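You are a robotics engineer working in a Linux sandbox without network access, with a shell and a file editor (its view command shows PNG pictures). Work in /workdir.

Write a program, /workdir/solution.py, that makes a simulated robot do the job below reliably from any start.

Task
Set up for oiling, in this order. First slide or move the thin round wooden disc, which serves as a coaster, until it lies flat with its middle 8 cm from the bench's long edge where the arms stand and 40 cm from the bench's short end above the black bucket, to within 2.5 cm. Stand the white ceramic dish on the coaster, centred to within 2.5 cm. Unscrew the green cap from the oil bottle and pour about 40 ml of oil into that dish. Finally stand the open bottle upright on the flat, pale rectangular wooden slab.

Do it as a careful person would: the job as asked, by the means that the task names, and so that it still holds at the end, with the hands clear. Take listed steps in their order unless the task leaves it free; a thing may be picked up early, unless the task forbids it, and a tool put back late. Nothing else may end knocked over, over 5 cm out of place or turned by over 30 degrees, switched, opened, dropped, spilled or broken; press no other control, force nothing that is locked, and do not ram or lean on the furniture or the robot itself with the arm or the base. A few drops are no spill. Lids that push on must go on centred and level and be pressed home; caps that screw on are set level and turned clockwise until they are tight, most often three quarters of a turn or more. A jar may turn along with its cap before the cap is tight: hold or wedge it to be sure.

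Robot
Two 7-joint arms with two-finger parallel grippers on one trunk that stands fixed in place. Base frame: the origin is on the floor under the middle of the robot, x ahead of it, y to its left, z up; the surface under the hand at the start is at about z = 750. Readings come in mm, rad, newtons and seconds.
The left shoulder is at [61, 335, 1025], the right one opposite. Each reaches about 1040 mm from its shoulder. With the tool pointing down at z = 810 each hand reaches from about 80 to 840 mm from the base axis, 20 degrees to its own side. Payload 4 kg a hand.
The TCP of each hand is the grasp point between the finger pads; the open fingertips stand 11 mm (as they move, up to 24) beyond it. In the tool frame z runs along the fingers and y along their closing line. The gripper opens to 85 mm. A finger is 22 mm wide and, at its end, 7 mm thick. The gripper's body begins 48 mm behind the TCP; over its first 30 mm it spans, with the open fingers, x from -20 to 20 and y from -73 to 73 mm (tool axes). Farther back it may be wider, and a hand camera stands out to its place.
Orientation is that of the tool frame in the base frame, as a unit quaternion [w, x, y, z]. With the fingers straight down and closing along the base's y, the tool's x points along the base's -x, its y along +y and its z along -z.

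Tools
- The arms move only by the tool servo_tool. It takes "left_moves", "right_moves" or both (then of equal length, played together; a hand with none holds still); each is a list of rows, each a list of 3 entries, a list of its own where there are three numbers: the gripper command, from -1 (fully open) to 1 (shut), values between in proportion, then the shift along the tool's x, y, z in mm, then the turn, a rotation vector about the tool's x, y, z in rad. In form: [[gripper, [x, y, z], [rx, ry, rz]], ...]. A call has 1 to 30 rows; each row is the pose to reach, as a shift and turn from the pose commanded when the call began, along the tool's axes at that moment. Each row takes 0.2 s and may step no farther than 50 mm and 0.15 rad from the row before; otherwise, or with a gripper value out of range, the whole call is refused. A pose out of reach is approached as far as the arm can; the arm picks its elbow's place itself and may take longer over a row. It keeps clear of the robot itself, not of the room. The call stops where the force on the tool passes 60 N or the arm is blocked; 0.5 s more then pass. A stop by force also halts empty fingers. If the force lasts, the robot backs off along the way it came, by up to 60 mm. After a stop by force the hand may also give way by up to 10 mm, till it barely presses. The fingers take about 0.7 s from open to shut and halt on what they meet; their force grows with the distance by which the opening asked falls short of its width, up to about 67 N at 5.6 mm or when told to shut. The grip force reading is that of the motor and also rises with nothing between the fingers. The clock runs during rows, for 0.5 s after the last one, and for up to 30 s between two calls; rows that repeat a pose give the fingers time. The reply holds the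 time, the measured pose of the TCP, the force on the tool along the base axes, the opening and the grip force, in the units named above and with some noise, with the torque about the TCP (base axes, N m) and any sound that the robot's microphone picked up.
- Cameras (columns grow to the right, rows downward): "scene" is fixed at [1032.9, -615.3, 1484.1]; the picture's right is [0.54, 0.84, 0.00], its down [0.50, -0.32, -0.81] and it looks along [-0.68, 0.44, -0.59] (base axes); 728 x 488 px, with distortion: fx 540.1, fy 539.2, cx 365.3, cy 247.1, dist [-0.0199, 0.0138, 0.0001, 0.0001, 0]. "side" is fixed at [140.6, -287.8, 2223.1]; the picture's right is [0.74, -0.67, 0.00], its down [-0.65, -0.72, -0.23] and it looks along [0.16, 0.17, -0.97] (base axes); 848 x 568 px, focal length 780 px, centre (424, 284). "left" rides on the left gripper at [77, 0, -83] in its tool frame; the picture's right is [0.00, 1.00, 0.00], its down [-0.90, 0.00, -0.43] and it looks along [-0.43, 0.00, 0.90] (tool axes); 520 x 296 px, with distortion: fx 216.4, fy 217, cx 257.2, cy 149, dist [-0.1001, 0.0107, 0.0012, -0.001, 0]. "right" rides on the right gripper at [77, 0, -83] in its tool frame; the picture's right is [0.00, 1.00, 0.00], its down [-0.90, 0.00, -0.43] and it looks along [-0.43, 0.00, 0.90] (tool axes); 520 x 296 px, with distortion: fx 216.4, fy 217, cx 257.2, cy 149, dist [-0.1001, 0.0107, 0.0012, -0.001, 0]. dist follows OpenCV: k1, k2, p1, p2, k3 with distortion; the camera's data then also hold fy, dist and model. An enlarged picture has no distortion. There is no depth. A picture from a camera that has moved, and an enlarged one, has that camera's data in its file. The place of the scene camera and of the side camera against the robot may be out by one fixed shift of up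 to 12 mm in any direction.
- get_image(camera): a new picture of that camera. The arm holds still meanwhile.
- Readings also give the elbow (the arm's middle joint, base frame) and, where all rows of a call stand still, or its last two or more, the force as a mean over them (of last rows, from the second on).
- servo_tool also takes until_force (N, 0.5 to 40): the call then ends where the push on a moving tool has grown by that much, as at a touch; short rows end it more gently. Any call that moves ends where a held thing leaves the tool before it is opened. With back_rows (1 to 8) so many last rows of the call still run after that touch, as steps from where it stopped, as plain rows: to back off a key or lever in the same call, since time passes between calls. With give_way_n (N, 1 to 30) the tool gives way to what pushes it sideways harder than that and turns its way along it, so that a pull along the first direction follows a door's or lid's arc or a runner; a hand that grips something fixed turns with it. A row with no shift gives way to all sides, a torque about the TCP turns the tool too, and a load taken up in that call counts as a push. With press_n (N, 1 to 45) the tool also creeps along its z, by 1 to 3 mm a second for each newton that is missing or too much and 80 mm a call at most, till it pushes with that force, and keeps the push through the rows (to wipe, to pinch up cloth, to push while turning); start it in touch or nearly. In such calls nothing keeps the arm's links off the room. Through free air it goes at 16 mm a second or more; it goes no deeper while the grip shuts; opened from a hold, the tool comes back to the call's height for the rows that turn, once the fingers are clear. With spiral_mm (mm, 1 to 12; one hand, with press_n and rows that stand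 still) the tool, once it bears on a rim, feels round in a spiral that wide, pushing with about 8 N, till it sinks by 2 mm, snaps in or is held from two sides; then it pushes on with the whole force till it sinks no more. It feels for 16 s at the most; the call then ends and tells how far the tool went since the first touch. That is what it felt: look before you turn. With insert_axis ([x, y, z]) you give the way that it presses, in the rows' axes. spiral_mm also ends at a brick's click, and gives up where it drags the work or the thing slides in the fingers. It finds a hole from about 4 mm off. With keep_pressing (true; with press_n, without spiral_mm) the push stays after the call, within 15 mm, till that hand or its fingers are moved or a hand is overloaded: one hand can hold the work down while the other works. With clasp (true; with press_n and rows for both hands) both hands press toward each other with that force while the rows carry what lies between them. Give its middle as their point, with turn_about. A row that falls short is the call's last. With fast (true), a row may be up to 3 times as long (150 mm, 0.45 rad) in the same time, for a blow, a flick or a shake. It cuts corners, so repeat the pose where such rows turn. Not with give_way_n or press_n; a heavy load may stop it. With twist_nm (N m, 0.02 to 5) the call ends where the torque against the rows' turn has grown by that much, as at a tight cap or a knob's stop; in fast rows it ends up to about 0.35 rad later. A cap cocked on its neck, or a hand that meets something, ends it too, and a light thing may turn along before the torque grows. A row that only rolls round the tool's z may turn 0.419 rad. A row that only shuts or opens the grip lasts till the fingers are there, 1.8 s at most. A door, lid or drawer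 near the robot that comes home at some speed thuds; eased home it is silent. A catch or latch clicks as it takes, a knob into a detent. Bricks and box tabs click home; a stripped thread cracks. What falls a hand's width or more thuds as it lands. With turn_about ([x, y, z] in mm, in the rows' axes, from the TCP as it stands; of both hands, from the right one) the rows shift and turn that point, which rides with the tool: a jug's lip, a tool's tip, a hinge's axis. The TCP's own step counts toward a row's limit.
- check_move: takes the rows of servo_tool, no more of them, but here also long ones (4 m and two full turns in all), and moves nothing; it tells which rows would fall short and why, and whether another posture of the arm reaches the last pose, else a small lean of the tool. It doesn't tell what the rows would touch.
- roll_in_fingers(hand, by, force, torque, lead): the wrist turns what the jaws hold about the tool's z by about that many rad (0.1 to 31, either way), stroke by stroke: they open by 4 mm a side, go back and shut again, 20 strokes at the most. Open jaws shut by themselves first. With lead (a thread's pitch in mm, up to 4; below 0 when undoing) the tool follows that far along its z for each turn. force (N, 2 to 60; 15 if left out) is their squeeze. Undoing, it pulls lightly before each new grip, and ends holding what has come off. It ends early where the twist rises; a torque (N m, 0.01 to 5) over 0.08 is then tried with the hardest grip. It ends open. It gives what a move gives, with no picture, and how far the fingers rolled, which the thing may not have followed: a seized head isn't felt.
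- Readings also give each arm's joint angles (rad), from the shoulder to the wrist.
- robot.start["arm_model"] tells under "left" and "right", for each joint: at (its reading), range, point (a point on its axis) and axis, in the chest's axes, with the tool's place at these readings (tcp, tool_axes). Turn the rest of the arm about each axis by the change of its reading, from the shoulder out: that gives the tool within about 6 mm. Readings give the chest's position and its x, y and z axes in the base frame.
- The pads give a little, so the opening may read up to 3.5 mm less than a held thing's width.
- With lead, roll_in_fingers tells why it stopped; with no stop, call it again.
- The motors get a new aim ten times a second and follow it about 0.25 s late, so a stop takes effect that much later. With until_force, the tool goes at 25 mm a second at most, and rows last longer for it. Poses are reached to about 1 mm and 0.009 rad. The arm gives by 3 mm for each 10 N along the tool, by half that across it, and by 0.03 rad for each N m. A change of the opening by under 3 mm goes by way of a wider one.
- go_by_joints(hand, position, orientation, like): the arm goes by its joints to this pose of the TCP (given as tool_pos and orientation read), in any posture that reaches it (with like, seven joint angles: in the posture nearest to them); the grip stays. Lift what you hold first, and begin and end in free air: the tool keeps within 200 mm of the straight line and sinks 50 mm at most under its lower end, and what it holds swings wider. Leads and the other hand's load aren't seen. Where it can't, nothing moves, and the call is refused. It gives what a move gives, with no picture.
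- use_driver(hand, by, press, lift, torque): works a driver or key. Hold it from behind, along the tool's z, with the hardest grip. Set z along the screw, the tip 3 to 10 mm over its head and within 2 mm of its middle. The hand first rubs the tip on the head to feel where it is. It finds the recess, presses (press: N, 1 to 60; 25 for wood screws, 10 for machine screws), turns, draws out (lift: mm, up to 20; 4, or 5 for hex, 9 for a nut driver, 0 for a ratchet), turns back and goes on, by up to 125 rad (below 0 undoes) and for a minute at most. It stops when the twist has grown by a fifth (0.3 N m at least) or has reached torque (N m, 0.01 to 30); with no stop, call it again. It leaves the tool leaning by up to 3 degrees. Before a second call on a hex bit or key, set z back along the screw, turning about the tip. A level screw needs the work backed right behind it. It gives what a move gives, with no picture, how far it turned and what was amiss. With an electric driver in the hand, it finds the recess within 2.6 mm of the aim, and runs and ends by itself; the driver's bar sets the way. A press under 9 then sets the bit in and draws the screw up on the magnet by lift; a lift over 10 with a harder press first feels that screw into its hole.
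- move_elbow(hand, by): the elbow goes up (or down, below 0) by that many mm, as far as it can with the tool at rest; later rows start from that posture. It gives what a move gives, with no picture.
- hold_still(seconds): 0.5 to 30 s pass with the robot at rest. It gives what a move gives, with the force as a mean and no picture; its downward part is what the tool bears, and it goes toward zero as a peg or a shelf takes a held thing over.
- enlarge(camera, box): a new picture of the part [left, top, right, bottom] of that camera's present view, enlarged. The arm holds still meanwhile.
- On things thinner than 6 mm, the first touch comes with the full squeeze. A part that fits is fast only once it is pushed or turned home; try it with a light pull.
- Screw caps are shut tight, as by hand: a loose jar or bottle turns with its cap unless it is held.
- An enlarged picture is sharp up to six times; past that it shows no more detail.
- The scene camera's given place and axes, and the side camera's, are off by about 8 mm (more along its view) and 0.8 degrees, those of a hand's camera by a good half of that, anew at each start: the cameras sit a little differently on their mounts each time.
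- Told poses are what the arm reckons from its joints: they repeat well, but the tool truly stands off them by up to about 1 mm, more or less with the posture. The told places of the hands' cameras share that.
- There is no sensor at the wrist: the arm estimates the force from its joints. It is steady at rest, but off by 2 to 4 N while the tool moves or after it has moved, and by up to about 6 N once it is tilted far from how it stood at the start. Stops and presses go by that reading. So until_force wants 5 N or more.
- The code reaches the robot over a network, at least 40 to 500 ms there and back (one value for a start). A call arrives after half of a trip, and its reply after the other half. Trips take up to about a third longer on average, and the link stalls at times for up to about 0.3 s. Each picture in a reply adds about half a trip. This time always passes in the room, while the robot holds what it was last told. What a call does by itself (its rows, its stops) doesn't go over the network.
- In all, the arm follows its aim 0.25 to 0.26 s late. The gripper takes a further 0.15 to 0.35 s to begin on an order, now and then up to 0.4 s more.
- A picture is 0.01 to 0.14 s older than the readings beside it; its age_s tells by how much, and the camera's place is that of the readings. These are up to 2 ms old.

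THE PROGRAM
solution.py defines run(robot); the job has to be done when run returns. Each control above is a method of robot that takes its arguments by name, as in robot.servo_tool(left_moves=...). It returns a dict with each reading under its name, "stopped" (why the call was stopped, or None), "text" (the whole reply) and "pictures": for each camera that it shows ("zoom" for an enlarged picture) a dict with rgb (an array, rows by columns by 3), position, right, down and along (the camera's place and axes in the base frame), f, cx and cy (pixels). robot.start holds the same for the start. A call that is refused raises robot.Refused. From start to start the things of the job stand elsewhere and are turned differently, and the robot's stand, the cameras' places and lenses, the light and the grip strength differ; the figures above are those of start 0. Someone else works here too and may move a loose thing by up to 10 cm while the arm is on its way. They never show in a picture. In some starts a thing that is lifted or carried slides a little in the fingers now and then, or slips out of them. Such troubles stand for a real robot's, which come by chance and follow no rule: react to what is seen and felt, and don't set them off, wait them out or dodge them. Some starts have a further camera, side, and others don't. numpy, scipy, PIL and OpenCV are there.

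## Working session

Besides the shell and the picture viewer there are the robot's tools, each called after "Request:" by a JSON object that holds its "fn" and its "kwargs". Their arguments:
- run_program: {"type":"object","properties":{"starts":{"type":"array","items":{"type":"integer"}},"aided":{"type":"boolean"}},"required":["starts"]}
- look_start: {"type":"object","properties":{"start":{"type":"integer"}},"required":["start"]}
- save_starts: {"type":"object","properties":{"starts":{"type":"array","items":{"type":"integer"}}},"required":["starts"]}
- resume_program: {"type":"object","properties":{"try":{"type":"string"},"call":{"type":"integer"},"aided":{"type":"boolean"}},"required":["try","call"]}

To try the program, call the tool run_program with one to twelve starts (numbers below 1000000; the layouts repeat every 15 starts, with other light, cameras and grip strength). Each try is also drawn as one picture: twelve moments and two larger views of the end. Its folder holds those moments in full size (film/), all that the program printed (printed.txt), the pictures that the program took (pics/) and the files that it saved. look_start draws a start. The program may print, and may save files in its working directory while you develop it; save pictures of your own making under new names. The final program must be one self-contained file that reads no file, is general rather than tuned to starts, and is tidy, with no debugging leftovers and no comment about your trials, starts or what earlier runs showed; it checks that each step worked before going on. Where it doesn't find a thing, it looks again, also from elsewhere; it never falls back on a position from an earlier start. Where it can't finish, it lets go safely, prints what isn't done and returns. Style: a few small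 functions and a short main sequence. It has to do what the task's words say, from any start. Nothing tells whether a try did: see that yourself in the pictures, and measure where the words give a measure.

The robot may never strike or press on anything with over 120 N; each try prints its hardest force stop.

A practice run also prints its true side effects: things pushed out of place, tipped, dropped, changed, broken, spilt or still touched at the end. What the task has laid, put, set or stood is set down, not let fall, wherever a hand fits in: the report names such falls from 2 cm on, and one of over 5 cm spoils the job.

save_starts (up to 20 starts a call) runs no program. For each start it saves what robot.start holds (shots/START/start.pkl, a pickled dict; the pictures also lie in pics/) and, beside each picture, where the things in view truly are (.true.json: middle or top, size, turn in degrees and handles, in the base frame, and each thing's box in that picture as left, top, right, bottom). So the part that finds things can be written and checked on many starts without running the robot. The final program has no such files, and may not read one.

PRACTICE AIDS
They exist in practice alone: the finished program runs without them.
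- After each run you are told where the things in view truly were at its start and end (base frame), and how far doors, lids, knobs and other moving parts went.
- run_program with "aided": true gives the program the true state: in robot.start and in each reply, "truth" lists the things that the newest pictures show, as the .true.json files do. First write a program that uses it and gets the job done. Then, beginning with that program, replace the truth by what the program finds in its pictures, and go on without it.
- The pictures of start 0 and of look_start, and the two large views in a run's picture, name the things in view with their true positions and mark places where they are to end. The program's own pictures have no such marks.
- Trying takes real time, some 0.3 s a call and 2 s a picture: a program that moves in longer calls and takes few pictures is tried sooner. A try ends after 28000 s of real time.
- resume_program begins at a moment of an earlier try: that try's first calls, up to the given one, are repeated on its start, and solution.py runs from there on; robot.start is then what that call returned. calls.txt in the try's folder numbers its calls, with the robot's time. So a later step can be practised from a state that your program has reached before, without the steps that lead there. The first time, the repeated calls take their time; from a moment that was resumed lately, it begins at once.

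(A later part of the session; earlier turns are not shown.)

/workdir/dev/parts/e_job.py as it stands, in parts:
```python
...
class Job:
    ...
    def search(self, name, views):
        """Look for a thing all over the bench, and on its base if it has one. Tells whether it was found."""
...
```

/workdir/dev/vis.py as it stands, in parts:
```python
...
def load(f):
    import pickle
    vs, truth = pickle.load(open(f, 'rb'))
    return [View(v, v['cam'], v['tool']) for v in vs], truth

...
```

Request:
{"fn": "run_program", "kwargs": {"starts": [100,101,102,103,104,105,106,107,108,109,110,111], "aided": false}}

```text
start 100: the program ran to its end; ended at 373 s after 191 calls; force stops 0; side effects: none; picture: runs/024_start100/film.png
truly, at the start (base frame, mm): thin plinth middle [539.0, -325.0, 765.0], turned -55.0 degrees; carving bench top [560.0, -400.0, 750.0], turned -90.0 degrees; oil dish middle [866.0, 208.0, 771.0], turned -165.0 degrees; oil bottle middle [473.0, -68.0, 829.0], turned 59.0 degrees; square plinth middle [591.0, -19.0, 762.0], turned 175.0 degrees; oil bottle cap middle [473.0, -68.0, 903.0], turned 59.0 degrees; wax cake middle [540.0, 160.0, 759.0], turned -90.0 degrees; paint brush middle [640.0, 230.0, 757.0], turned 0.0 degrees
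truly, at the end (base frame, mm): thin plinth middle [289.0, -122.0, 765.0], turned -56.0 degrees; carving bench top [560.0, -400.0, 750.0], turned -90.0 degrees; oil dish middle [291.0, -123.0, 801.0], turned -158.0 degrees; oil bottle middle [587.0, -16.0, 854.0], turned 60.0 degrees; square plinth middle [591.0, -19.0, 762.0], turned 175.0 degrees; wax cake middle [540.0, 160.0, 759.0], turned -90.0 degrees; paint brush middle [640.0, 230.0, 757.0], turned 0.0 degrees; sanding block middle [570.0, -470.0, 766.0], turned -82.0 degrees
Done, with about 42 ml of oil in the dish

start 101: the program ran to its end; ended at 319 s after 193 calls; force stops 0; side effects: none; picture: runs/024_start101/film.png
truly, at the start (base frame, mm): thin plinth middle [470.0, -213.0, 765.0], turned 166.0 degrees; carving bench top [710.0, -300.0, 750.0], turned -90.0 degrees; oil dish middle [941.0, 253.0, 771.0], turned -180.0 degrees; oil bottle middle [434.0, 316.0, 829.0], turned 161.0 degrees; square plinth middle [755.0, 143.0, 762.0], turned 135.0 degrees; oil bottle cap middle [434.0, 316.0, 903.0], turned 160.0 degrees; wax cake middle [690.0, 260.0, 759.0], turned -90.0 degrees
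truly, at the end (base frame, mm): thin plinth middle [443.0, -24.0, 765.0], turned 166.0 degrees; carving bench top [710.0, -300.0, 750.0], turned -90.0 degrees; oil dish middle [446.0, -26.0, 801.0], turned -177.0 degrees; oil bottle middle [755.0, 144.0, 854.0], turned 156.0 degrees; square plinth middle [755.0, 143.0, 762.0], turned 135.0 degrees; wax cake middle [690.0, 260.0, 759.0], turned -90.0 degrees; oil bottle cap middle [507.0, -239.0, 758.0], turned -104.0 degrees; paint brush middle [790.0, 330.0, 757.0], turned 0.0 degrees
Done, with about 42 ml of oil in the dish

start 102: the program ran to its end; ended at 310 s after 190 calls; force stops 0; side effects: none; picture: runs/024_start102/film.png
truly, at the start (base frame, mm): thin plinth middle [542.0, -428.0, 765.0], turned 86.0 degrees; carving bench top [710.0, -300.0, 750.0], turned -90.0 degrees; oil dish middle [830.0, 146.0, 771.0], turned 72.0 degrees; oil bottle middle [534.0, 259.0, 829.0], turned 98.0 degrees; square plinth middle [632.0, -66.0, 762.0], turned 18.0 degrees; oil bottle cap middle [534.0, 259.0, 903.0], turned 98.0 degrees; wax cake middle [690.0, 260.0, 759.0], turned -90.0 degrees; paint brush middle [790.0, 330.0, 757.0], turned 0.0 degrees
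truly, at the end (base frame, mm): thin plinth middle [442.0, -22.0, 765.0], turned 86.0 degrees; carving bench top [710.0, -300.0, 750.0], turned -90.0 degrees; oil dish middle [442.0, -23.0, 801.0], turned 89.0 degrees; oil bottle middle [629.0, -68.0, 854.0], turned 96.0 degrees; square plinth middle [632.0, -66.0, 762.0], turned 18.0 degrees; wax cake middle [690.0, 260.0, 759.0], turned -90.0 degrees; paint brush middle [790.0, 330.0, 757.0], turned 0.0 degrees
Done, with about 40 ml of oil in the dish

start 103: the program ran to its end; ended at 332 s after 190 calls; force stops 0; side effects: none; picture: runs/024_start103/film.png
truly, at the start (base frame, mm): thin plinth middle [547.0, -57.0, 765.0], turned -96.0 degrees; carving bench top [710.0, -350.0, 750.0], turned -90.0 degrees; oil dish middle [694.0, 84.0, 771.0], turned -179.0 degrees; oil bottle middle [794.0, 67.0, 829.0], turned -109.0 degrees; square plinth middle [662.0, -244.0, 762.0], turned -95.0 degrees; sanding block middle [720.0, -420.0, 766.0], turned -82.0 degrees; wax cake middle [690.0, 210.0, 759.0], turned -90.0 degrees; oil bottle cap middle [794.0, 67.0, 903.0], turned -109.0 degrees; pale torso blank middle [864.0, -241.0, 782.0], turned 96.0 degrees
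truly, at the end (base frame, mm): thin plinth middle [442.0, -73.0, 765.0], turned -96.0 degrees; carving bench top [710.0, -350.0, 750.0], turned -90.0 degrees; oil dish middle [443.0, -70.0, 801.0], turned -161.0 degrees; oil bottle middle [660.0, -239.0, 854.0], turned -111.0 degrees; square plinth middle [662.0, -244.0, 762.0], turned -95.0 degrees; wax cake middle [690.0, 210.0, 759.0], turned -90.0 degrees; oil bottle cap middle [531.0, -229.0, 758.0], turned -2.0 degrees; paint brush middle [790.0, 280.0, 757.0], turned 0.0 degrees
Done, with about 42 ml of oil in the dish

start 104: the program ran to its end; ended at 314 s after 187 calls; force stops 0; side effects: none; picture: runs/024_start104/film.png
truly, at the start (base frame, mm): thin plinth middle [345.0, -258.0, 765.0], turned -131.0 degrees; carving bench top [610.0, -350.0, 750.0], turned -90.0 degrees; oil dish middle [578.0, 75.0, 771.0], turned 74.0 degrees; oil bottle middle [350.0, 235.0, 829.0], turned 64.0 degrees; square plinth middle [589.0, -159.0, 762.0], turned -36.0 degrees; oil bottle cap middle [350.0, 235.0, 903.0], turned 64.0 degrees; wax cake middle [590.0, 210.0, 759.0], turned -90.0 degrees
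truly, at the end (base frame, mm): thin plinth middle [339.0, -76.0, 765.0], turned -130.0 degrees; carving bench top [610.0, -350.0, 750.0], turned -90.0 degrees; oil dish middle [340.0, -75.0, 801.0], turned 43.0 degrees; oil bottle middle [589.0, -156.0, 854.0], turned 73.0 degrees; square plinth middle [589.0, -159.0, 762.0], turned -36.0 degrees; wax cake middle [590.0, 210.0, 759.0], turned -90.0 degrees; paint brush middle [690.0, 280.0, 757.0], turned 0.0 degrees; sanding block middle [620.0, -420.0, 766.0], turned -82.0 degrees; oil bottle cap middle [572.0, 48.0, 758.0], turned -161.0 degrees
Done, with about 40 ml of oil in the dish

start 105: the program ran to its end; ended at 406 s after 185 calls; force stops 0; side effects: none; picture: runs/024_start105/film.png
truly, at the start (base frame, mm): thin plinth middle [413.0, -517.0, 765.0], turned 1.0 degrees; carving bench top [610.0, -350.0, 750.0], turned -90.0 degrees; oil dish middle [571.0, 83.0, 771.0], turned 153.0 degrees; oil bottle middle [395.0, 248.0, 829.0], turned -162.0 degrees; square plinth middle [607.0, -265.0, 762.0], turned 89.0 degrees; oil bottle cap middle [395.0, 248.0, 903.0], turned -162.0 degrees; wax cake middle [590.0, 210.0, 759.0], turned -90.0 degrees
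truly, at the end (base frame, mm): thin plinth middle [344.0, -76.0, 765.0], turned 1.0 degrees; carving bench top [610.0, -350.0, 750.0], turned -90.0 degrees; oil dish middle [346.0, -77.0, 801.0], turned 122.0 degrees; oil bottle middle [606.0, -262.0, 854.0], turned -163.0 degrees; square plinth middle [607.0, -265.0, 762.0], turned 89.0 degrees; wax cake middle [590.0, 210.0, 759.0], turned -90.0 degrees; paint brush middle [690.0, 280.0, 757.0], turned 0.0 degrees; sanding block middle [620.0, -420.0, 766.0], turned -82.0 degrees; oil bottle cap middle [571.0, 30.0, 758.0], turned -67.0 degrees
Done, with about 43 ml of oil in the dish

start 106: the program ran to its end; ended at 323 s after 186 calls; force stops 0; side effects: none; picture: runs/024_start106/film.png
truly, at the start (base frame, mm): thin plinth middle [645.0, -180.0, 765.0], turned 178.0 degrees; carving bench top [710.0, -300.0, 750.0], turned -90.0 degrees; oil dish middle [755.0, 152.0, 771.0], turned 80.0 degrees; oil bottle middle [607.0, 110.0, 829.0], turned -107.0 degrees; square plinth middle [564.0, -35.0, 762.0], turned -87.0 degrees; oil bottle cap middle [607.0, 110.0, 903.0], turned -107.0 degrees; sanding block middle [720.0, -370.0, 766.0], turned -82.0 degrees; pale torso blank middle [864.0, -191.0, 782.0], turned 96.0 degrees
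truly, at the end (base frame, mm): thin plinth middle [441.0, -21.0, 765.0], turned 178.0 degrees; carving bench top [710.0, -300.0, 750.0], turned -90.0 degrees; oil dish middle [444.0, -21.0, 801.0], turned 41.0 degrees; oil bottle middle [565.0, -37.0, 854.0], turned -114.0 degrees; square plinth middle [564.0, -35.0, 762.0], turned -87.0 degrees; wax cake middle [690.0, 260.0, 759.0], turned -90.0 degrees; paint brush middle [790.0, 330.0, 757.0], turned 0.0 degrees
Done, with about 41 ml of oil in the dish

start 107: the program ran to its end; ended at 439 s after 230 calls; force stops 0; side effects: oil bottle/cap tipped; picture: runs/024_start107/film.png
truly, at the start (base frame, mm): thin plinth middle [482.0, -348.0, 765.0], turned -108.0 degrees; carving bench top [660.0, -250.0, 750.0], turned -90.0 degrees; oil dish middle [744.0, 277.0, 771.0], turned -95.0 degrees; oil bottle middle [378.0, 198.0, 829.0], turned -177.0 degrees; square plinth middle [652.0, -146.0, 762.0], turned -64.0 degrees; oil bottle cap middle [378.0, 198.0, 903.0], turned -177.0 degrees; wax cake middle [640.0, 310.0, 759.0], turned -90.0 degrees; paint brush middle [740.0, 380.0, 757.0], turned 0.0 degrees
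truly, at the end (base frame, mm): thin plinth middle [391.0, 27.0, 765.0], turned -107.0 degrees; carving bench top [660.0, -250.0, 750.0], turned -90.0 degrees; oil dish middle [392.0, 25.0, 801.0], turned -126.0 degrees; oil bottle middle [650.0, -147.0, 854.0], turned -175.0 degrees; square plinth middle [652.0, -146.0, 762.0], turned -64.0 degrees; wax cake middle [640.0, 310.0, 759.0], turned -90.0 degrees; paint brush middle [740.0, 380.0, 757.0], turned 0.0 degrees
Trouble: the right hand did not get to its place: stopped in row 1 (right hand): the held thing left the tool; the commanded pose is now the measured one
Done, with about 44 ml of oil in the dish

start 108: the program ran to its end; ended at 344 s after 190 calls; force stops 0; side effects: none; picture: runs/024_start108/film.png
truly, at the start (base frame, mm): thin plinth middle [530.0, -105.0, 765.0], turned -165.0 degrees; carving bench top [660.0, -250.0, 750.0], turned -90.0 degrees; oil dish middle [701.0, 76.0, 771.0], turned -34.0 degrees; oil bottle middle [409.0, 370.0, 829.0], turned -91.0 degrees; square plinth middle [535.0, 63.0, 762.0], turned 66.0 degrees; oil bottle cap middle [409.0, 370.0, 903.0], turned -91.0 degrees; wax cake middle [640.0, 310.0, 759.0], turned -90.0 degrees; paint brush middle [740.0, 380.0, 757.0], turned 0.0 degrees
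truly, at the end (base frame, mm): thin plinth middle [392.0, 28.0, 765.0], turned -166.0 degrees; carving bench top [660.0, -250.0, 750.0], turned -90.0 degrees; oil dish middle [395.0, 29.0, 801.0], turned -5.0 degrees; oil bottle middle [538.0, 55.0, 854.0], turned -87.0 degrees; square plinth middle [535.0, 63.0, 762.0], turned 66.0 degrees; wax cake middle [640.0, 310.0, 759.0], turned -90.0 degrees; paint brush middle [740.0, 380.0, 757.0], turned 0.0 degrees
Done, with about 44 ml of oil in the dish

start 109: the program ran to its end; ended at 353 s after 189 calls; force stops 0; side effects: none; picture: runs/024_start109/film.png
truly, at the start (base frame, mm): thin plinth middle [401.0, -170.0, 765.0], turned -135.0 degrees; carving bench top [660.0, -350.0, 750.0], turned -90.0 degrees; oil dish middle [911.0, 177.0, 771.0], turned 120.0 degrees; oil bottle middle [373.0, 288.0, 829.0], turned -113.0 degrees; square plinth middle [560.0, -4.0, 762.0], turned -166.0 degrees; oil bottle cap middle [373.0, 288.0, 903.0], turned -113.0 degrees; wax cake middle [640.0, 210.0, 759.0], turned -90.0 degrees
truly, at the end (base frame, mm): thin plinth middle [390.0, -73.0, 765.0], turned -136.0 degrees; carving bench top [660.0, -350.0, 750.0], turned -90.0 degrees; oil dish middle [392.0, -73.0, 801.0], turned 112.0 degrees; oil bottle middle [558.0, -4.0, 854.0], turned -115.0 degrees; square plinth middle [560.0, -4.0, 762.0], turned -166.0 degrees; wax cake middle [640.0, 210.0, 759.0], turned -90.0 degrees; paint brush middle [740.0, 280.0, 757.0], turned 0.0 degrees
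Done, with about 42 ml of oil in the dish

start 110: the program ran to its end; ended at 364 s after 183 calls; force stops 0; side effects: none; picture: runs/024_start110/film.png
truly, at the start (base frame, mm): thin plinth middle [432.0, -415.0, 765.0], turned -28.0 degrees; carving bench top [660.0, -350.0, 750.0], turned -90.0 degrees; oil dish middle [580.0, 93.0, 771.0], turned -45.0 degrees; oil bottle middle [454.0, 124.0, 829.0], turned 118.0 degrees; square plinth middle [645.0, -167.0, 762.0], turned -130.0 degrees; oil bottle cap middle [454.0, 124.0, 903.0], turned 118.0 degrees; wax cake middle [640.0, 210.0, 759.0], turned -90.0 degrees
truly, at the end (base frame, mm): thin plinth middle [392.0, -74.0, 765.0], turned -28.0 degrees; carving bench top [660.0, -350.0, 750.0], turned -90.0 degrees; oil dish middle [393.0, -77.0, 801.0], turned -56.0 degrees; oil bottle middle [642.0, -168.0, 854.0], turned 124.0 degrees; square plinth middle [645.0, -167.0, 762.0], turned -130.0 degrees; wax cake middle [640.0, 210.0, 759.0], turned -90.0 degrees; paint brush middle [740.0, 280.0, 757.0], turned 0.0 degrees; oil bottle cap middle [480.0, -190.0, 758.0], turned -131.0 degrees
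Done, with about 42 ml of oil in the dish

start 111: the program ran to its end; ended at 296 s after 186 calls; force stops 0; side effects: none; picture: runs/024_start111/film.png
truly, at the start (base frame, mm): thin plinth middle [528.0, -404.0, 765.0], turned -149.0 degrees; carving bench top [660.0, -350.0, 750.0], turned -90.0 degrees; oil dish middle [659.0, 104.0, 771.0], turned 5.0 degrees; oil bottle middle [593.0, 302.0, 829.0], turned 23.0 degrees; square plinth middle [591.0, -126.0, 762.0], turned 121.0 degrees; oil bottle cap middle [593.0, 302.0, 903.0], turned 23.0 degrees; wax cake middle [640.0, 210.0, 759.0], turned -90.0 degrees; paint brush middle [740.0, 280.0, 757.0], turned 0.0 degrees
truly, at the end (base frame, mm): thin plinth middle [391.0, -74.0, 765.0], turned -149.0 degrees; carving bench top [660.0, -350.0, 750.0], turned -90.0 degrees; oil dish middle [393.0, -74.0, 801.0], turned -17.0 degrees; oil bottle middle [588.0, -122.0, 854.0], turned 26.0 degrees; square plinth middle [591.0, -126.0, 762.0], turned 121.0 degrees; wax cake middle [640.0, 210.0, 759.0], turned -90.0 degrees; paint brush middle [740.0, 280.0, 757.0], turned 0.0 degrees
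Done, with about 41 ml of oil in the dish
```

View /workdir/runs/024_start107/film.png

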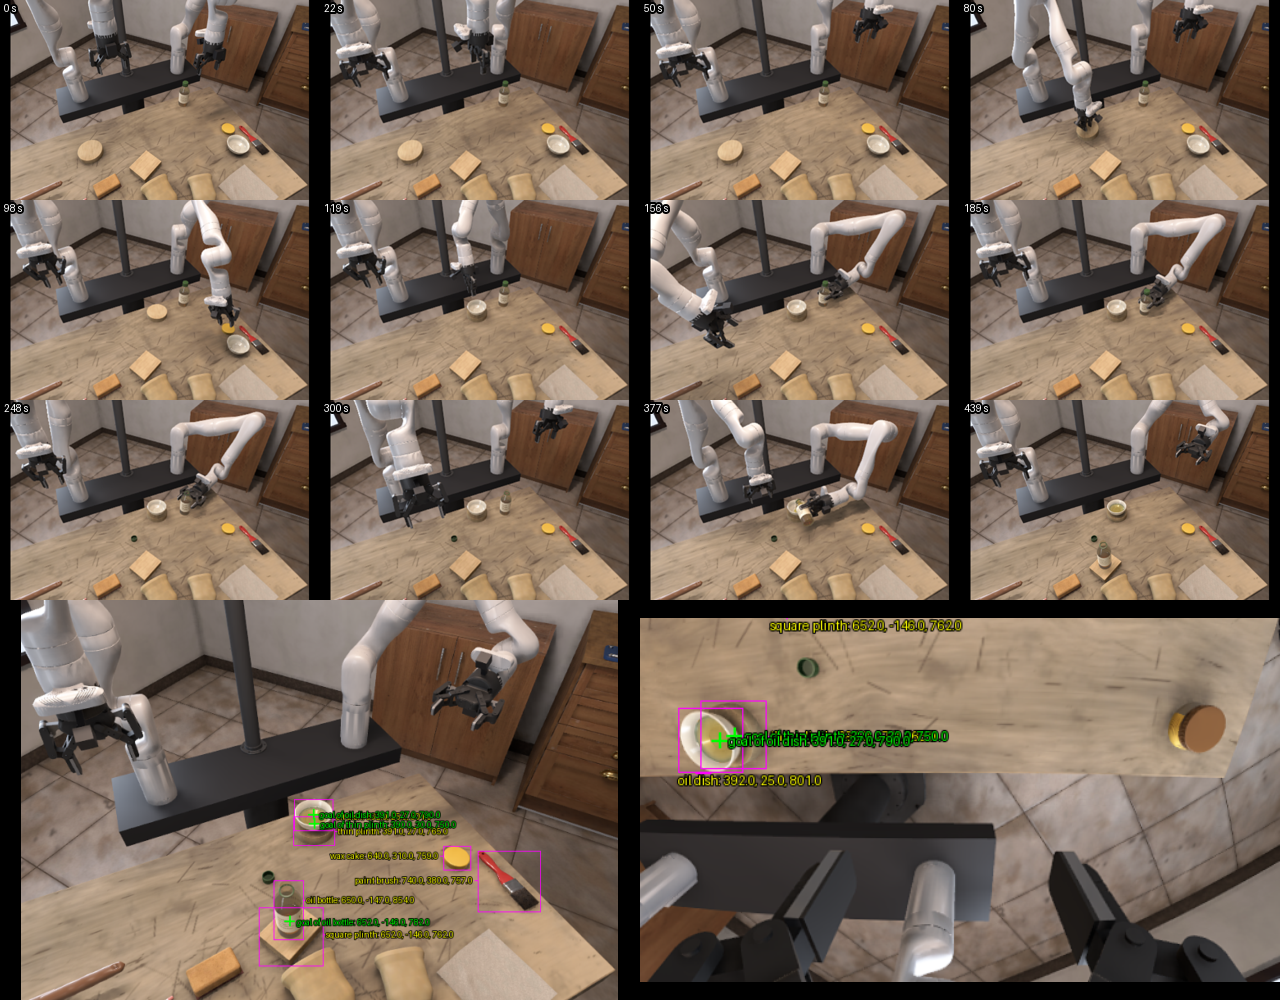

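```bash
cd /workdir; grep -n -A16 roll_in runs/024_start107/calls.txt | cut -d- -f2- | cut -c1-100 | paste -sd'|'; ls runs/024_start107/pics | grep png | sed -n '24,40p' | paste -s; ls runs/024_start107
```

```text
91:91 221.3 s roll_in_fingers|92 222.9 s servo_tool|93 223.1 s get_image|94 226.4 s servo_tool|95 230.6 s servo_tool|96 230.8 s get_image|97 232.3 s servo_tool|98 234.3 s servo_tool|99 235.8 s servo_tool|100 238.6 s servo_tool|101 238.8 s get_image|102 241.6 s servo_tool|103 242.8 s servo_tool|104 246.6 s servo_tool|105 248.2 s servo_tool|106 249.9 s servo_tool|107 250.8 s servo_tool
062_right.png	067_left.png	074_left.png	076_left.png	079_left.png	081_left.png	083_left.png	087_right.png	090_left.png	093_left.png	099_left.png	101_left.png	103_left.png	105_left.png	107_left.png	111_right.png	117_left.png
calls.txt
film
film.png
pics
printed.txt
solution.py
```

```bash
cd /workdir; python - <<'E'
import cv2,glob,json,numpy as np
def after_roll(run):
    fs=sorted(glob.glob(f'runs/{run}/pics/*_right.png')); 
    out=[]
    for f in fs:
        j=json.load(open(f[:-4]+'.json')); out.append((f,np.round(j['position'])))
    return out
ims=[]
for run in ('024_start107','024_start101'):
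    a=after_roll(run)
    f=[f for f,p in a if 1030<p[2]<1045][0]; print(run,f)
    ims.append(cv2.imread(f))
cv2.imwrite('my/z.png',cv2.resize(np.hstack(ims),None,fx=1.3,fy=1.3))
E
grep -h "come off" runs/02[0-2]*/log.txt | grep -o "[0-9.]*\] gap .*" | sort | awk '{print $1}' | tr -d ']' | paste -s | cut -c1-300
```

```text
024_start107 runs/024_start107/pics/120_right.png
024_start101 runs/024_start101/pics/117_right.png
927.7	928.2	928.3	928.3	928.4	928.5	928.5	928.6	928.7	928.7	928.9	928.9	928.9	928.9	929.1	929.1	929.2	929.3	929.4	929.5	930.4				
```

View /workdir/my/z.png

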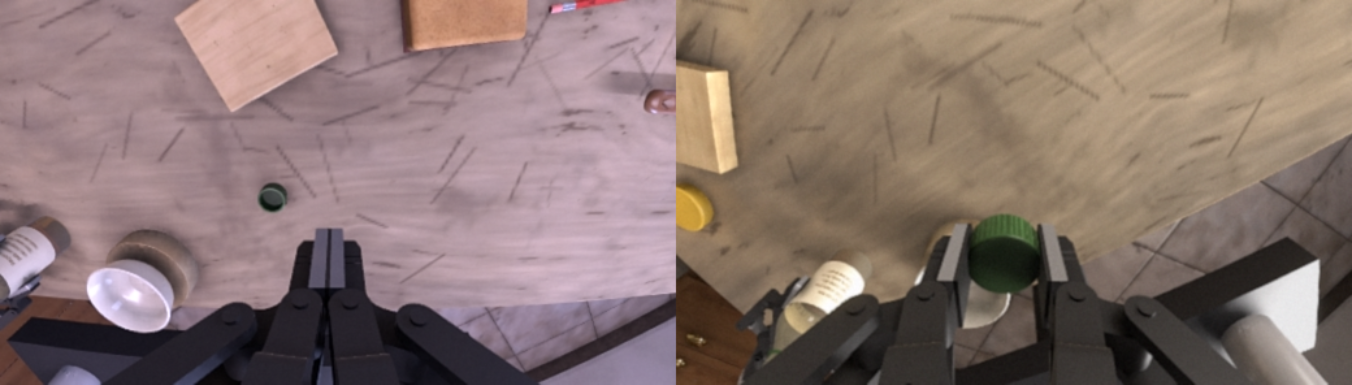

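```bash
cd /workdir; python - <<'E'
import glob,re
cap=[];ev=0;aff=0;n=0
for f in sorted(glob.glob('runs/0[12]*/log.txt')):
    t=open(f).read()
    m=re.search(r'come off.*?\n(?:.*\n)*?.*right servo_tool STOP.*\[\s*([-\d.]+)\s+([-\d.]+)\s+([\d.]+)\s*\] gap ([\d.]+)',t)
    if not m: continue
    ups=[float(u) for u in re.findall(r'find_neck \S+ (-?[\d.]+)',t)]
    n+=1; slid=min(ups)<-5; aff+=slid
    cap.append((float(m[3]),f.split('/')[1],slid))
cap.sort(); print(n,'runs; bottle slid in',aff); print([c[0] for c in cap[:3]],cap[len(cap)//2][0],cap[-12:])
print([round(c[0]) for c in cap if c[2]])
E
```

```text
67 runs; bottle slid in 17
[773.1, 773.3, 773.4] 774.9 [(775.5, '020_start42', False), (775.5, '021_start45', False), (775.5, '022_start56', False), (775.7, '015_start11', False), (775.7, '018_start22', False), (775.7, '019_start34', True), (775.8, '019_start18', False), (775.8, '019_start35', False), (775.9, '016_start8', False), (775.9, '018_start17', False), (775.9, '019_start37', False), (787.2, '018_start26', True)]
[773, 773, 774, 774, 774, 774, 774, 775, 775, 775, 775, 775, 775, 775, 775, 776, 787]
```

Request:
{"fn": "run_program", "kwargs": {"starts": [112,113,114,115,116,117,118,119,120,121,122,123], "aided": false}}

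```text
start 112: the program ran to its end; ended at 372 s after 191 calls; force stops 0; side effects: none; picture: runs/025_start112/film.png
truly, at the start (base frame, mm): thin plinth middle [432.0, -437.0, 765.0], turned 136.0 degrees; carving bench top [610.0, -300.0, 750.0], turned -90.0 degrees; oil dish middle [563.0, 95.0, 771.0], turned 9.0 degrees; oil bottle middle [328.0, 254.0, 829.0], turned 130.0 degrees; square plinth middle [581.0, -149.0, 762.0], turned 1.0 degrees; oil bottle cap middle [328.0, 254.0, 903.0], turned 130.0 degrees
truly, at the end (base frame, mm): thin plinth middle [342.0, -22.0, 765.0], turned 133.0 degrees; carving bench top [610.0, -300.0, 750.0], turned -90.0 degrees; oil dish middle [342.0, -24.0, 801.0], turned -21.0 degrees; oil bottle middle [578.0, -148.0, 854.0], turned 138.0 degrees; square plinth middle [581.0, -149.0, 762.0], turned 1.0 degrees; wax cake middle [590.0, 260.0, 759.0], turned -90.0 degrees; paint brush middle [690.0, 330.0, 757.0], turned 0.0 degrees; sanding block middle [620.0, -370.0, 766.0], turned -82.0 degrees; oil bottle cap middle [569.0, 41.0, 758.0], turned -128.0 degrees
Done, with about 44 ml of oil in the dish

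start 113: the program ran to its end; ended at 335 s after 202 calls; force stops 0; side effects: none; picture: runs/025_start113/film.png
truly, at the start (base frame, mm): thin plinth middle [594.0, -233.0, 765.0], turned 118.0 degrees; carving bench top [710.0, -300.0, 750.0], turned -90.0 degrees; oil dish middle [873.0, 222.0, 771.0], turned -88.0 degrees; oil bottle middle [598.0, 255.0, 829.0], turned 179.0 degrees; square plinth middle [646.0, 86.0, 762.0], turned -54.0 degrees; oil bottle cap middle [598.0, 255.0, 903.0], turned 179.0 degrees; wax cake middle [690.0, 260.0, 759.0], turned -90.0 degrees; paint brush middle [790.0, 330.0, 757.0], turned 0.0 degrees
truly, at the end (base frame, mm): thin plinth middle [443.0, -24.0, 765.0], turned 121.0 degrees; carving bench top [710.0, -300.0, 750.0], turned -90.0 degrees; oil dish middle [444.0, -25.0, 801.0], turned -69.0 degrees; oil bottle middle [645.0, 89.0, 854.0], turned 179.0 degrees; square plinth middle [646.0, 86.0, 762.0], turned -54.0 degrees; wax cake middle [690.0, 260.0, 759.0], turned -90.0 degrees; paint brush middle [790.0, 330.0, 757.0], turned 0.0 degrees
Done, with about 41 ml of oil in the dish

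start 114: the program ran to its end; ended at 339 s after 192 calls; force stops 0; side effects: none; picture: runs/025_start114/film.png
truly, at the start (base frame, mm): thin plinth middle [532.0, -437.0, 765.0], turned 32.0 degrees; carving bench top [660.0, -350.0, 750.0], turned -90.0 degrees; oil dish middle [937.0, 237.0, 771.0], turned -178.0 degrees; oil bottle middle [362.0, 254.0, 829.0], turned 95.0 degrees; square plinth middle [638.0, -36.0, 762.0], turned 151.0 degrees; oil bottle cap middle [362.0, 254.0, 903.0], turned 95.0 degrees; wax cake middle [640.0, 210.0, 759.0], turned -90.0 degrees
truly, at the end (base frame, mm): thin plinth middle [390.0, -70.0, 765.0], turned 32.0 degrees; carving bench top [660.0, -350.0, 750.0], turned -90.0 degrees; oil dish middle [387.0, -71.0, 801.0], turned -177.0 degrees; oil bottle middle [639.0, -37.0, 854.0], turned 96.0 degrees; square plinth middle [638.0, -36.0, 762.0], turned 151.0 degrees; wax cake middle [640.0, 210.0, 759.0], turned -90.0 degrees; paint brush middle [740.0, 280.0, 757.0], turned 0.0 degrees; oil bottle cap middle [476.0, -190.0, 758.0], turned -159.0 degrees
Done, with about 42 ml of oil in the dish

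start 115: the program ran to its end; ended at 347 s after 198 calls; force stops 0; side effects: none; picture: runs/025_start115/film.png
truly, at the start (base frame, mm): thin plinth middle [539.0, -325.0, 765.0], turned -55.0 degrees; carving bench top [560.0, -400.0, 750.0], turned -90.0 degrees; oil dish middle [866.0, 208.0, 771.0], turned -165.0 degrees; oil bottle middle [473.0, -68.0, 829.0], turned 59.0 degrees; square plinth middle [591.0, -19.0, 762.0], turned 175.0 degrees; oil bottle cap middle [473.0, -68.0, 903.0], turned 59.0 degrees; wax cake middle [540.0, 160.0, 759.0], turned -90.0 degrees; paint brush middle [640.0, 230.0, 757.0], turned 0.0 degrees
truly, at the end (base frame, mm): thin plinth middle [288.0, -121.0, 765.0], turned -55.0 degrees; carving bench top [560.0, -400.0, 750.0], turned -90.0 degrees; oil dish middle [289.0, -123.0, 801.0], turned -158.0 degrees; oil bottle middle [588.0, -22.0, 854.0], turned 59.0 degrees; square plinth middle [591.0, -19.0, 762.0], turned 175.0 degrees; wax cake middle [540.0, 160.0, 759.0], turned -90.0 degrees; paint brush middle [640.0, 230.0, 757.0], turned 0.0 degrees; sanding block middle [570.0, -470.0, 766.0], turned -82.0 degrees
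Done, with about 44 ml of oil in the dish

start 116: the program ran to its end; ended at 336 s after 189 calls; force stops 0; side effects: none; picture: runs/025_start116/film.png
truly, at the start (base frame, mm): thin plinth middle [470.0, -213.0, 765.0], turned 166.0 degrees; carving bench top [710.0, -300.0, 750.0], turned -90.0 degrees; oil dish middle [941.0, 253.0, 771.0], turned -180.0 degrees; oil bottle middle [434.0, 316.0, 829.0], turned 160.0 degrees; square plinth middle [755.0, 143.0, 762.0], turned 135.0 degrees; oil bottle cap middle [434.0, 316.0, 903.0], turned 160.0 degrees; wax cake middle [690.0, 260.0, 759.0], turned -90.0 degrees
truly, at the end (base frame, mm): thin plinth middle [442.0, -23.0, 765.0], turned 165.0 degrees; carving bench top [710.0, -300.0, 750.0], turned -90.0 degrees; oil dish middle [443.0, -23.0, 801.0], turned 178.0 degrees; oil bottle middle [753.0, 144.0, 854.0], turned 159.0 degrees; square plinth middle [755.0, 143.0, 762.0], turned 135.0 degrees; wax cake middle [690.0, 260.0, 759.0], turned -90.0 degrees; oil bottle cap middle [510.0, -239.0, 758.0], turned -96.0 degrees; paint brush middle [790.0, 330.0, 757.0], turned 0.0 degrees
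Done, with about 40 ml of oil in the dish

start 117: the program ran to its end; ended at 309 s after 191 calls; force stops 0; side effects: none; picture: runs/025_start117/film.png
truly, at the start (base frame, mm): thin plinth middle [542.0, -428.0, 765.0], turned 86.0 degrees; carving bench top [710.0, -300.0, 750.0], turned -90.0 degrees; oil dish middle [830.0, 146.0, 771.0], turned 72.0 degrees; oil bottle middle [534.0, 259.0, 829.0], turned 98.0 degrees; square plinth middle [632.0, -66.0, 762.0], turned 18.0 degrees; oil bottle cap middle [534.0, 259.0, 903.0], turned 98.0 degrees; wax cake middle [690.0, 260.0, 759.0], turned -90.0 degrees
truly, at the end (base frame, mm): thin plinth middle [442.0, -20.0, 765.0], turned 86.0 degrees; carving bench top [710.0, -300.0, 750.0], turned -90.0 degrees; oil dish middle [445.0, -21.0, 801.0], turned 91.0 degrees; oil bottle middle [631.0, -67.0, 854.0], turned 96.0 degrees; square plinth middle [632.0, -66.0, 762.0], turned 18.0 degrees; wax cake middle [690.0, 260.0, 759.0], turned -90.0 degrees; paint brush middle [790.0, 330.0, 757.0], turned 0.0 degrees
Done, with about 40 ml of oil in the dish

start 118: the program ran to its end; ended at 332 s after 188 calls; force stops 0; side effects: none; picture: runs/025_start118/film.png
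truly, at the start (base frame, mm): thin plinth middle [547.0, -57.0, 765.0], turned -96.0 degrees; carving bench top [710.0, -350.0, 750.0], turned -90.0 degrees; oil dish middle [694.0, 84.0, 771.0], turned -179.0 degrees; oil bottle middle [794.0, 67.0, 829.0], turned -109.0 degrees; square plinth middle [662.0, -244.0, 762.0], turned -95.0 degrees; wax cake middle [690.0, 210.0, 759.0], turned -90.0 degrees; oil bottle cap middle [794.0, 67.0, 903.0], turned -109.0 degrees
truly, at the end (base frame, mm): thin plinth middle [442.0, -71.0, 765.0], turned -95.0 degrees; carving bench top [710.0, -350.0, 750.0], turned -90.0 degrees; oil dish middle [444.0, -70.0, 801.0], turned -160.0 degrees; oil bottle middle [661.0, -245.0, 854.0], turned -115.0 degrees; square plinth middle [662.0, -244.0, 762.0], turned -95.0 degrees; wax cake middle [690.0, 210.0, 759.0], turned -90.0 degrees; oil bottle cap middle [526.0, -228.0, 758.0], turned -4.0 degrees; paint brush middle [790.0, 280.0, 757.0], turned 0.0 degrees
Done, with about 41 ml of oil in the dish

start 119: the program ran to its end; ended at 494 s after 244 calls; force stops 0; side effects: none; picture: runs/025_start119/film.png
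truly, at the start (base frame, mm): thin plinth middle [345.0, -258.0, 765.0], turned -131.0 degrees; carving bench top [610.0, -350.0, 750.0], turned -90.0 degrees; oil dish middle [578.0, 75.0, 771.0], turned 74.0 degrees; oil bottle middle [350.0, 235.0, 829.0], turned 64.0 degrees; square plinth middle [589.0, -159.0, 762.0], turned -36.0 degrees; oil bottle cap middle [350.0, 235.0, 903.0], turned 64.0 degrees; wax cake middle [590.0, 210.0, 759.0], turned -90.0 degrees; sanding block middle [620.0, -420.0, 766.0], turned -82.0 degrees; pale torso blank middle [764.0, -241.0, 782.0], turned 96.0 degrees
truly, at the end (base frame, mm): thin plinth middle [343.0, -73.0, 765.0], turned -131.0 degrees; carving bench top [610.0, -350.0, 750.0], turned -90.0 degrees; oil dish middle [347.0, -76.0, 801.0], turned 45.0 degrees; oil bottle middle [590.0, -161.0, 854.0], turned 69.0 degrees; square plinth middle [589.0, -159.0, 762.0], turned -36.0 degrees; wax cake middle [590.0, 210.0, 759.0], turned -90.0 degrees; sanding block middle [620.0, -420.0, 766.0], turned -82.0 degrees; oil bottle cap middle [571.0, 31.0, 758.0], turned 169.0 degrees
Trouble: the bottle has slid in the fingers
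Done, with about 42 ml of oil in the dish

start 120: the program ran to its end; ended at 318 s after 201 calls; force stops 0; side effects: none; picture: runs/025_start120/film.png
truly, at the start (base frame, mm): thin plinth middle [413.0, -517.0, 765.0], turned 1.0 degrees; carving bench top [610.0, -350.0, 750.0], turned -90.0 degrees; oil dish middle [571.0, 83.0, 771.0], turned 153.0 degrees; oil bottle middle [395.0, 248.0, 829.0], turned -162.0 degrees; square plinth middle [607.0, -265.0, 762.0], turned 89.0 degrees; oil bottle cap middle [395.0, 248.0, 903.0], turned -162.0 degrees; sanding block middle [620.0, -420.0, 766.0], turned -82.0 degrees; wax cake middle [590.0, 210.0, 759.0], turned -90.0 degrees; pale torso blank middle [764.0, -241.0, 782.0], turned 96.0 degrees; sandpaper sheet middle [740.0, -430.0, 750.0], its own corners [[698.0, -386.0, 750.0], [684.0, -454.0, 750.0], [782.0, -475.0, 750.0], [796.0, -406.0, 750.0]], 100% lying open
truly, at the end (base frame, mm): thin plinth middle [343.0, -72.0, 765.0], turned 0.0 degrees; carving bench top [610.0, -350.0, 750.0], turned -90.0 degrees; oil dish middle [344.0, -74.0, 801.0], turned 122.0 degrees; oil bottle middle [605.0, -268.0, 854.0], turned -162.0 degrees; square plinth middle [607.0, -265.0, 762.0], turned 89.0 degrees; wax cake middle [590.0, 210.0, 759.0], turned -90.0 degrees; paint brush middle [690.0, 280.0, 757.0], turned 0.0 degrees; sanding block middle [620.0, -420.0, 766.0], turned -82.0 degrees; oil bottle cap middle [570.0, 30.0, 758.0], turned -35.0 degrees
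Done, with about 40 ml of oil in the dish

start 121: the program ran to its end; ended at 297 s after 194 calls; force stops 0; side effects: none; picture: runs/025_start121/film.png
truly, at the start (base frame, mm): thin plinth middle [645.0, -180.0, 765.0], turned 178.0 degrees; carving bench top [710.0, -300.0, 750.0], turned -90.0 degrees; oil dish middle [755.0, 152.0, 771.0], turned 80.0 degrees; oil bottle middle [607.0, 110.0, 829.0], turned -107.0 degrees; square plinth middle [564.0, -35.0, 762.0], turned -87.0 degrees; oil bottle cap middle [607.0, 110.0, 903.0], turned -107.0 degrees; sanding block middle [720.0, -370.0, 766.0], turned -82.0 degrees; pale torso blank middle [864.0, -191.0, 782.0], turned 96.0 degrees; wax cake middle [690.0, 260.0, 759.0], turned -90.0 degrees
truly, at the end (base frame, mm): thin plinth middle [441.0, -20.0, 765.0], turned 178.0 degrees; carving bench top [710.0, -300.0, 750.0], turned -90.0 degrees; oil dish middle [444.0, -20.0, 801.0], turned 30.0 degrees; oil bottle middle [565.0, -38.0, 854.0], turned -113.0 degrees; square plinth middle [564.0, -35.0, 762.0], turned -87.0 degrees; wax cake middle [690.0, 260.0, 759.0], turned -90.0 degrees; paint brush middle [790.0, 330.0, 757.0], turned 0.0 degrees
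Done, with about 42 ml of oil in the dish

start 122: the program ran to its end; ended at 349 s after 185 calls; force stops 0; side effects: none; picture: runs/025_start122/film.png
truly, at the start (base frame, mm): thin plinth middle [482.0, -348.0, 765.0], turned -108.0 degrees; carving bench top [660.0, -250.0, 750.0], turned -90.0 degrees; oil dish middle [744.0, 277.0, 771.0], turned -95.0 degrees; oil bottle middle [378.0, 198.0, 829.0], turned -177.0 degrees; square plinth middle [652.0, -146.0, 762.0], turned -64.0 degrees; oil bottle cap middle [378.0, 198.0, 903.0], turned -177.0 degrees; wax cake middle [640.0, 310.0, 759.0], turned -90.0 degrees
truly, at the end (base frame, mm): thin plinth middle [390.0, 29.0, 765.0], turned -108.0 degrees; carving bench top [660.0, -250.0, 750.0], turned -90.0 degrees; oil dish middle [391.0, 28.0, 801.0], turned -107.0 degrees; oil bottle middle [650.0, -145.0, 854.0], turned -169.0 degrees; square plinth middle [652.0, -146.0, 762.0], turned -64.0 degrees; wax cake middle [640.0, 310.0, 759.0], turned -90.0 degrees; paint brush middle [740.0, 380.0, 757.0], turned 0.0 degrees
Done, with about 41 ml of oil in the dish

start 123: the program ran to its end; ended at 318 s after 200 calls; force stops 0; side effects: none; picture: runs/025_start123/film.png
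truly, at the start (base frame, mm): thin plinth middle [530.0, -105.0, 765.0], turned -165.0 degrees; carving bench top [660.0, -250.0, 750.0], turned -90.0 degrees; oil dish middle [701.0, 76.0, 771.0], turned -34.0 degrees; oil bottle middle [409.0, 370.0, 829.0], turned -91.0 degrees; square plinth middle [535.0, 63.0, 762.0], turned 66.0 degrees; oil bottle cap middle [409.0, 370.0, 903.0], turned -91.0 degrees; wax cake middle [640.0, 310.0, 759.0], turned -90.0 degrees; sanding block middle [670.0, -320.0, 766.0], turned -82.0 degrees; pale torso blank middle [814.0, -141.0, 782.0], turned 96.0 degrees
truly, at the end (base frame, mm): thin plinth middle [392.0, 27.0, 765.0], turned -165.0 degrees; carving bench top [660.0, -250.0, 750.0], turned -90.0 degrees; oil dish middle [394.0, 26.0, 801.0], turned -5.0 degrees; oil bottle middle [535.0, 59.0, 854.0], turned -90.0 degrees; square plinth middle [535.0, 63.0, 762.0], turned 66.0 degrees; wax cake middle [640.0, 310.0, 759.0], turned -90.0 degrees; paint brush middle [740.0, 380.0, 757.0], turned 0.0 degrees
Done, with about 43 ml of oil in the dish
```

```bash
cd /workdir; cmp solution.py dev/candidate1.py && echo same; wc -l solution.py; python3 -m py_compile solution.py && echo ok; ls runs | tail -26; grep -nE "open\(|pickle|truth|imwrite|imread|np\.load|np\.save" solution.py; for d in runs/025_start*; do echo "== $d"; cat $d/printed.txt; done
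```

```text
same
1066 solution.py
ok
023_start58
023_start65
024_start100
024_start101
024_start102
024_start103
024_start104
024_start105
024_start106
024_start107
024_start108
024_start109
024_start110
024_start111
025_start112
025_start113
025_start114
025_start115
025_start116
025_start117
025_start118
025_start119
025_start120
025_start121
025_start122
025_start123
== runs/025_start112
Done, with about 44 ml of oil in the dish
== runs/025_start113
Done, with about 41 ml of oil in the dish
== runs/025_start114
Done, with about 42 ml of oil in the dish
== runs/025_start115
Done, with about 44 ml of oil in the dish
== runs/025_start116
Done, with about 40 ml of oil in the dish
== runs/025_start117
Done, with about 40 ml of oil in the dish
== runs/025_start118
Done, with about 41 ml of oil in the dish
== runs/025_start119
Trouble: the bottle has slid in the fingers
Done, with about 42 ml of oil in the dish
== runs/025_start120
Done, with about 40 ml of oil in the dish
== runs/025_start121
Done, with about 42 ml of oil in the dish
== runs/025_start122
Done, with about 41 ml of oil in the dish
== runs/025_start123
Done, with about 43 ml of oil in the dish
```

View /workdir/runs/025_start119/film.png

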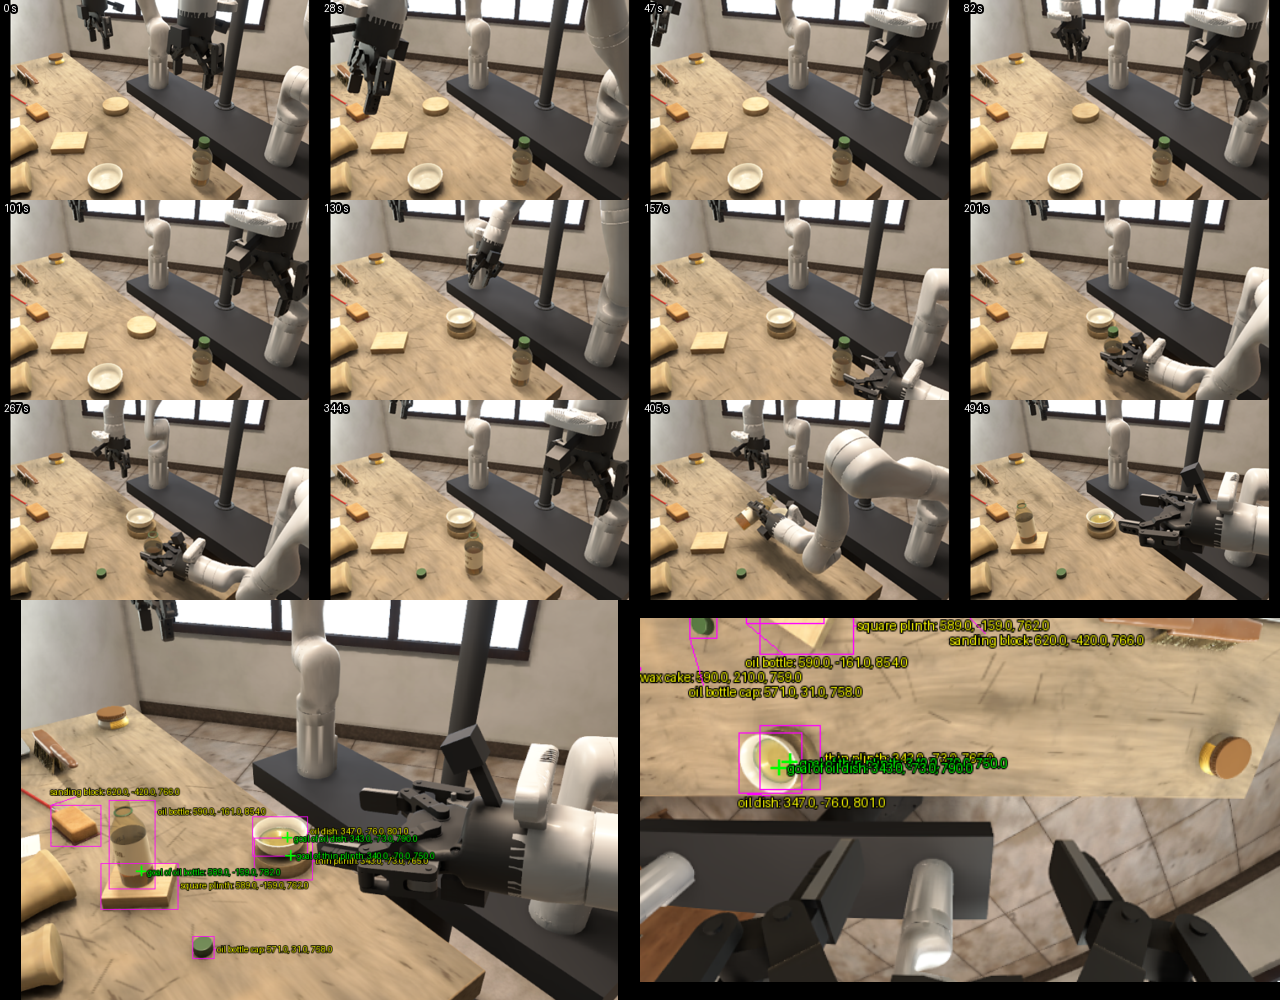

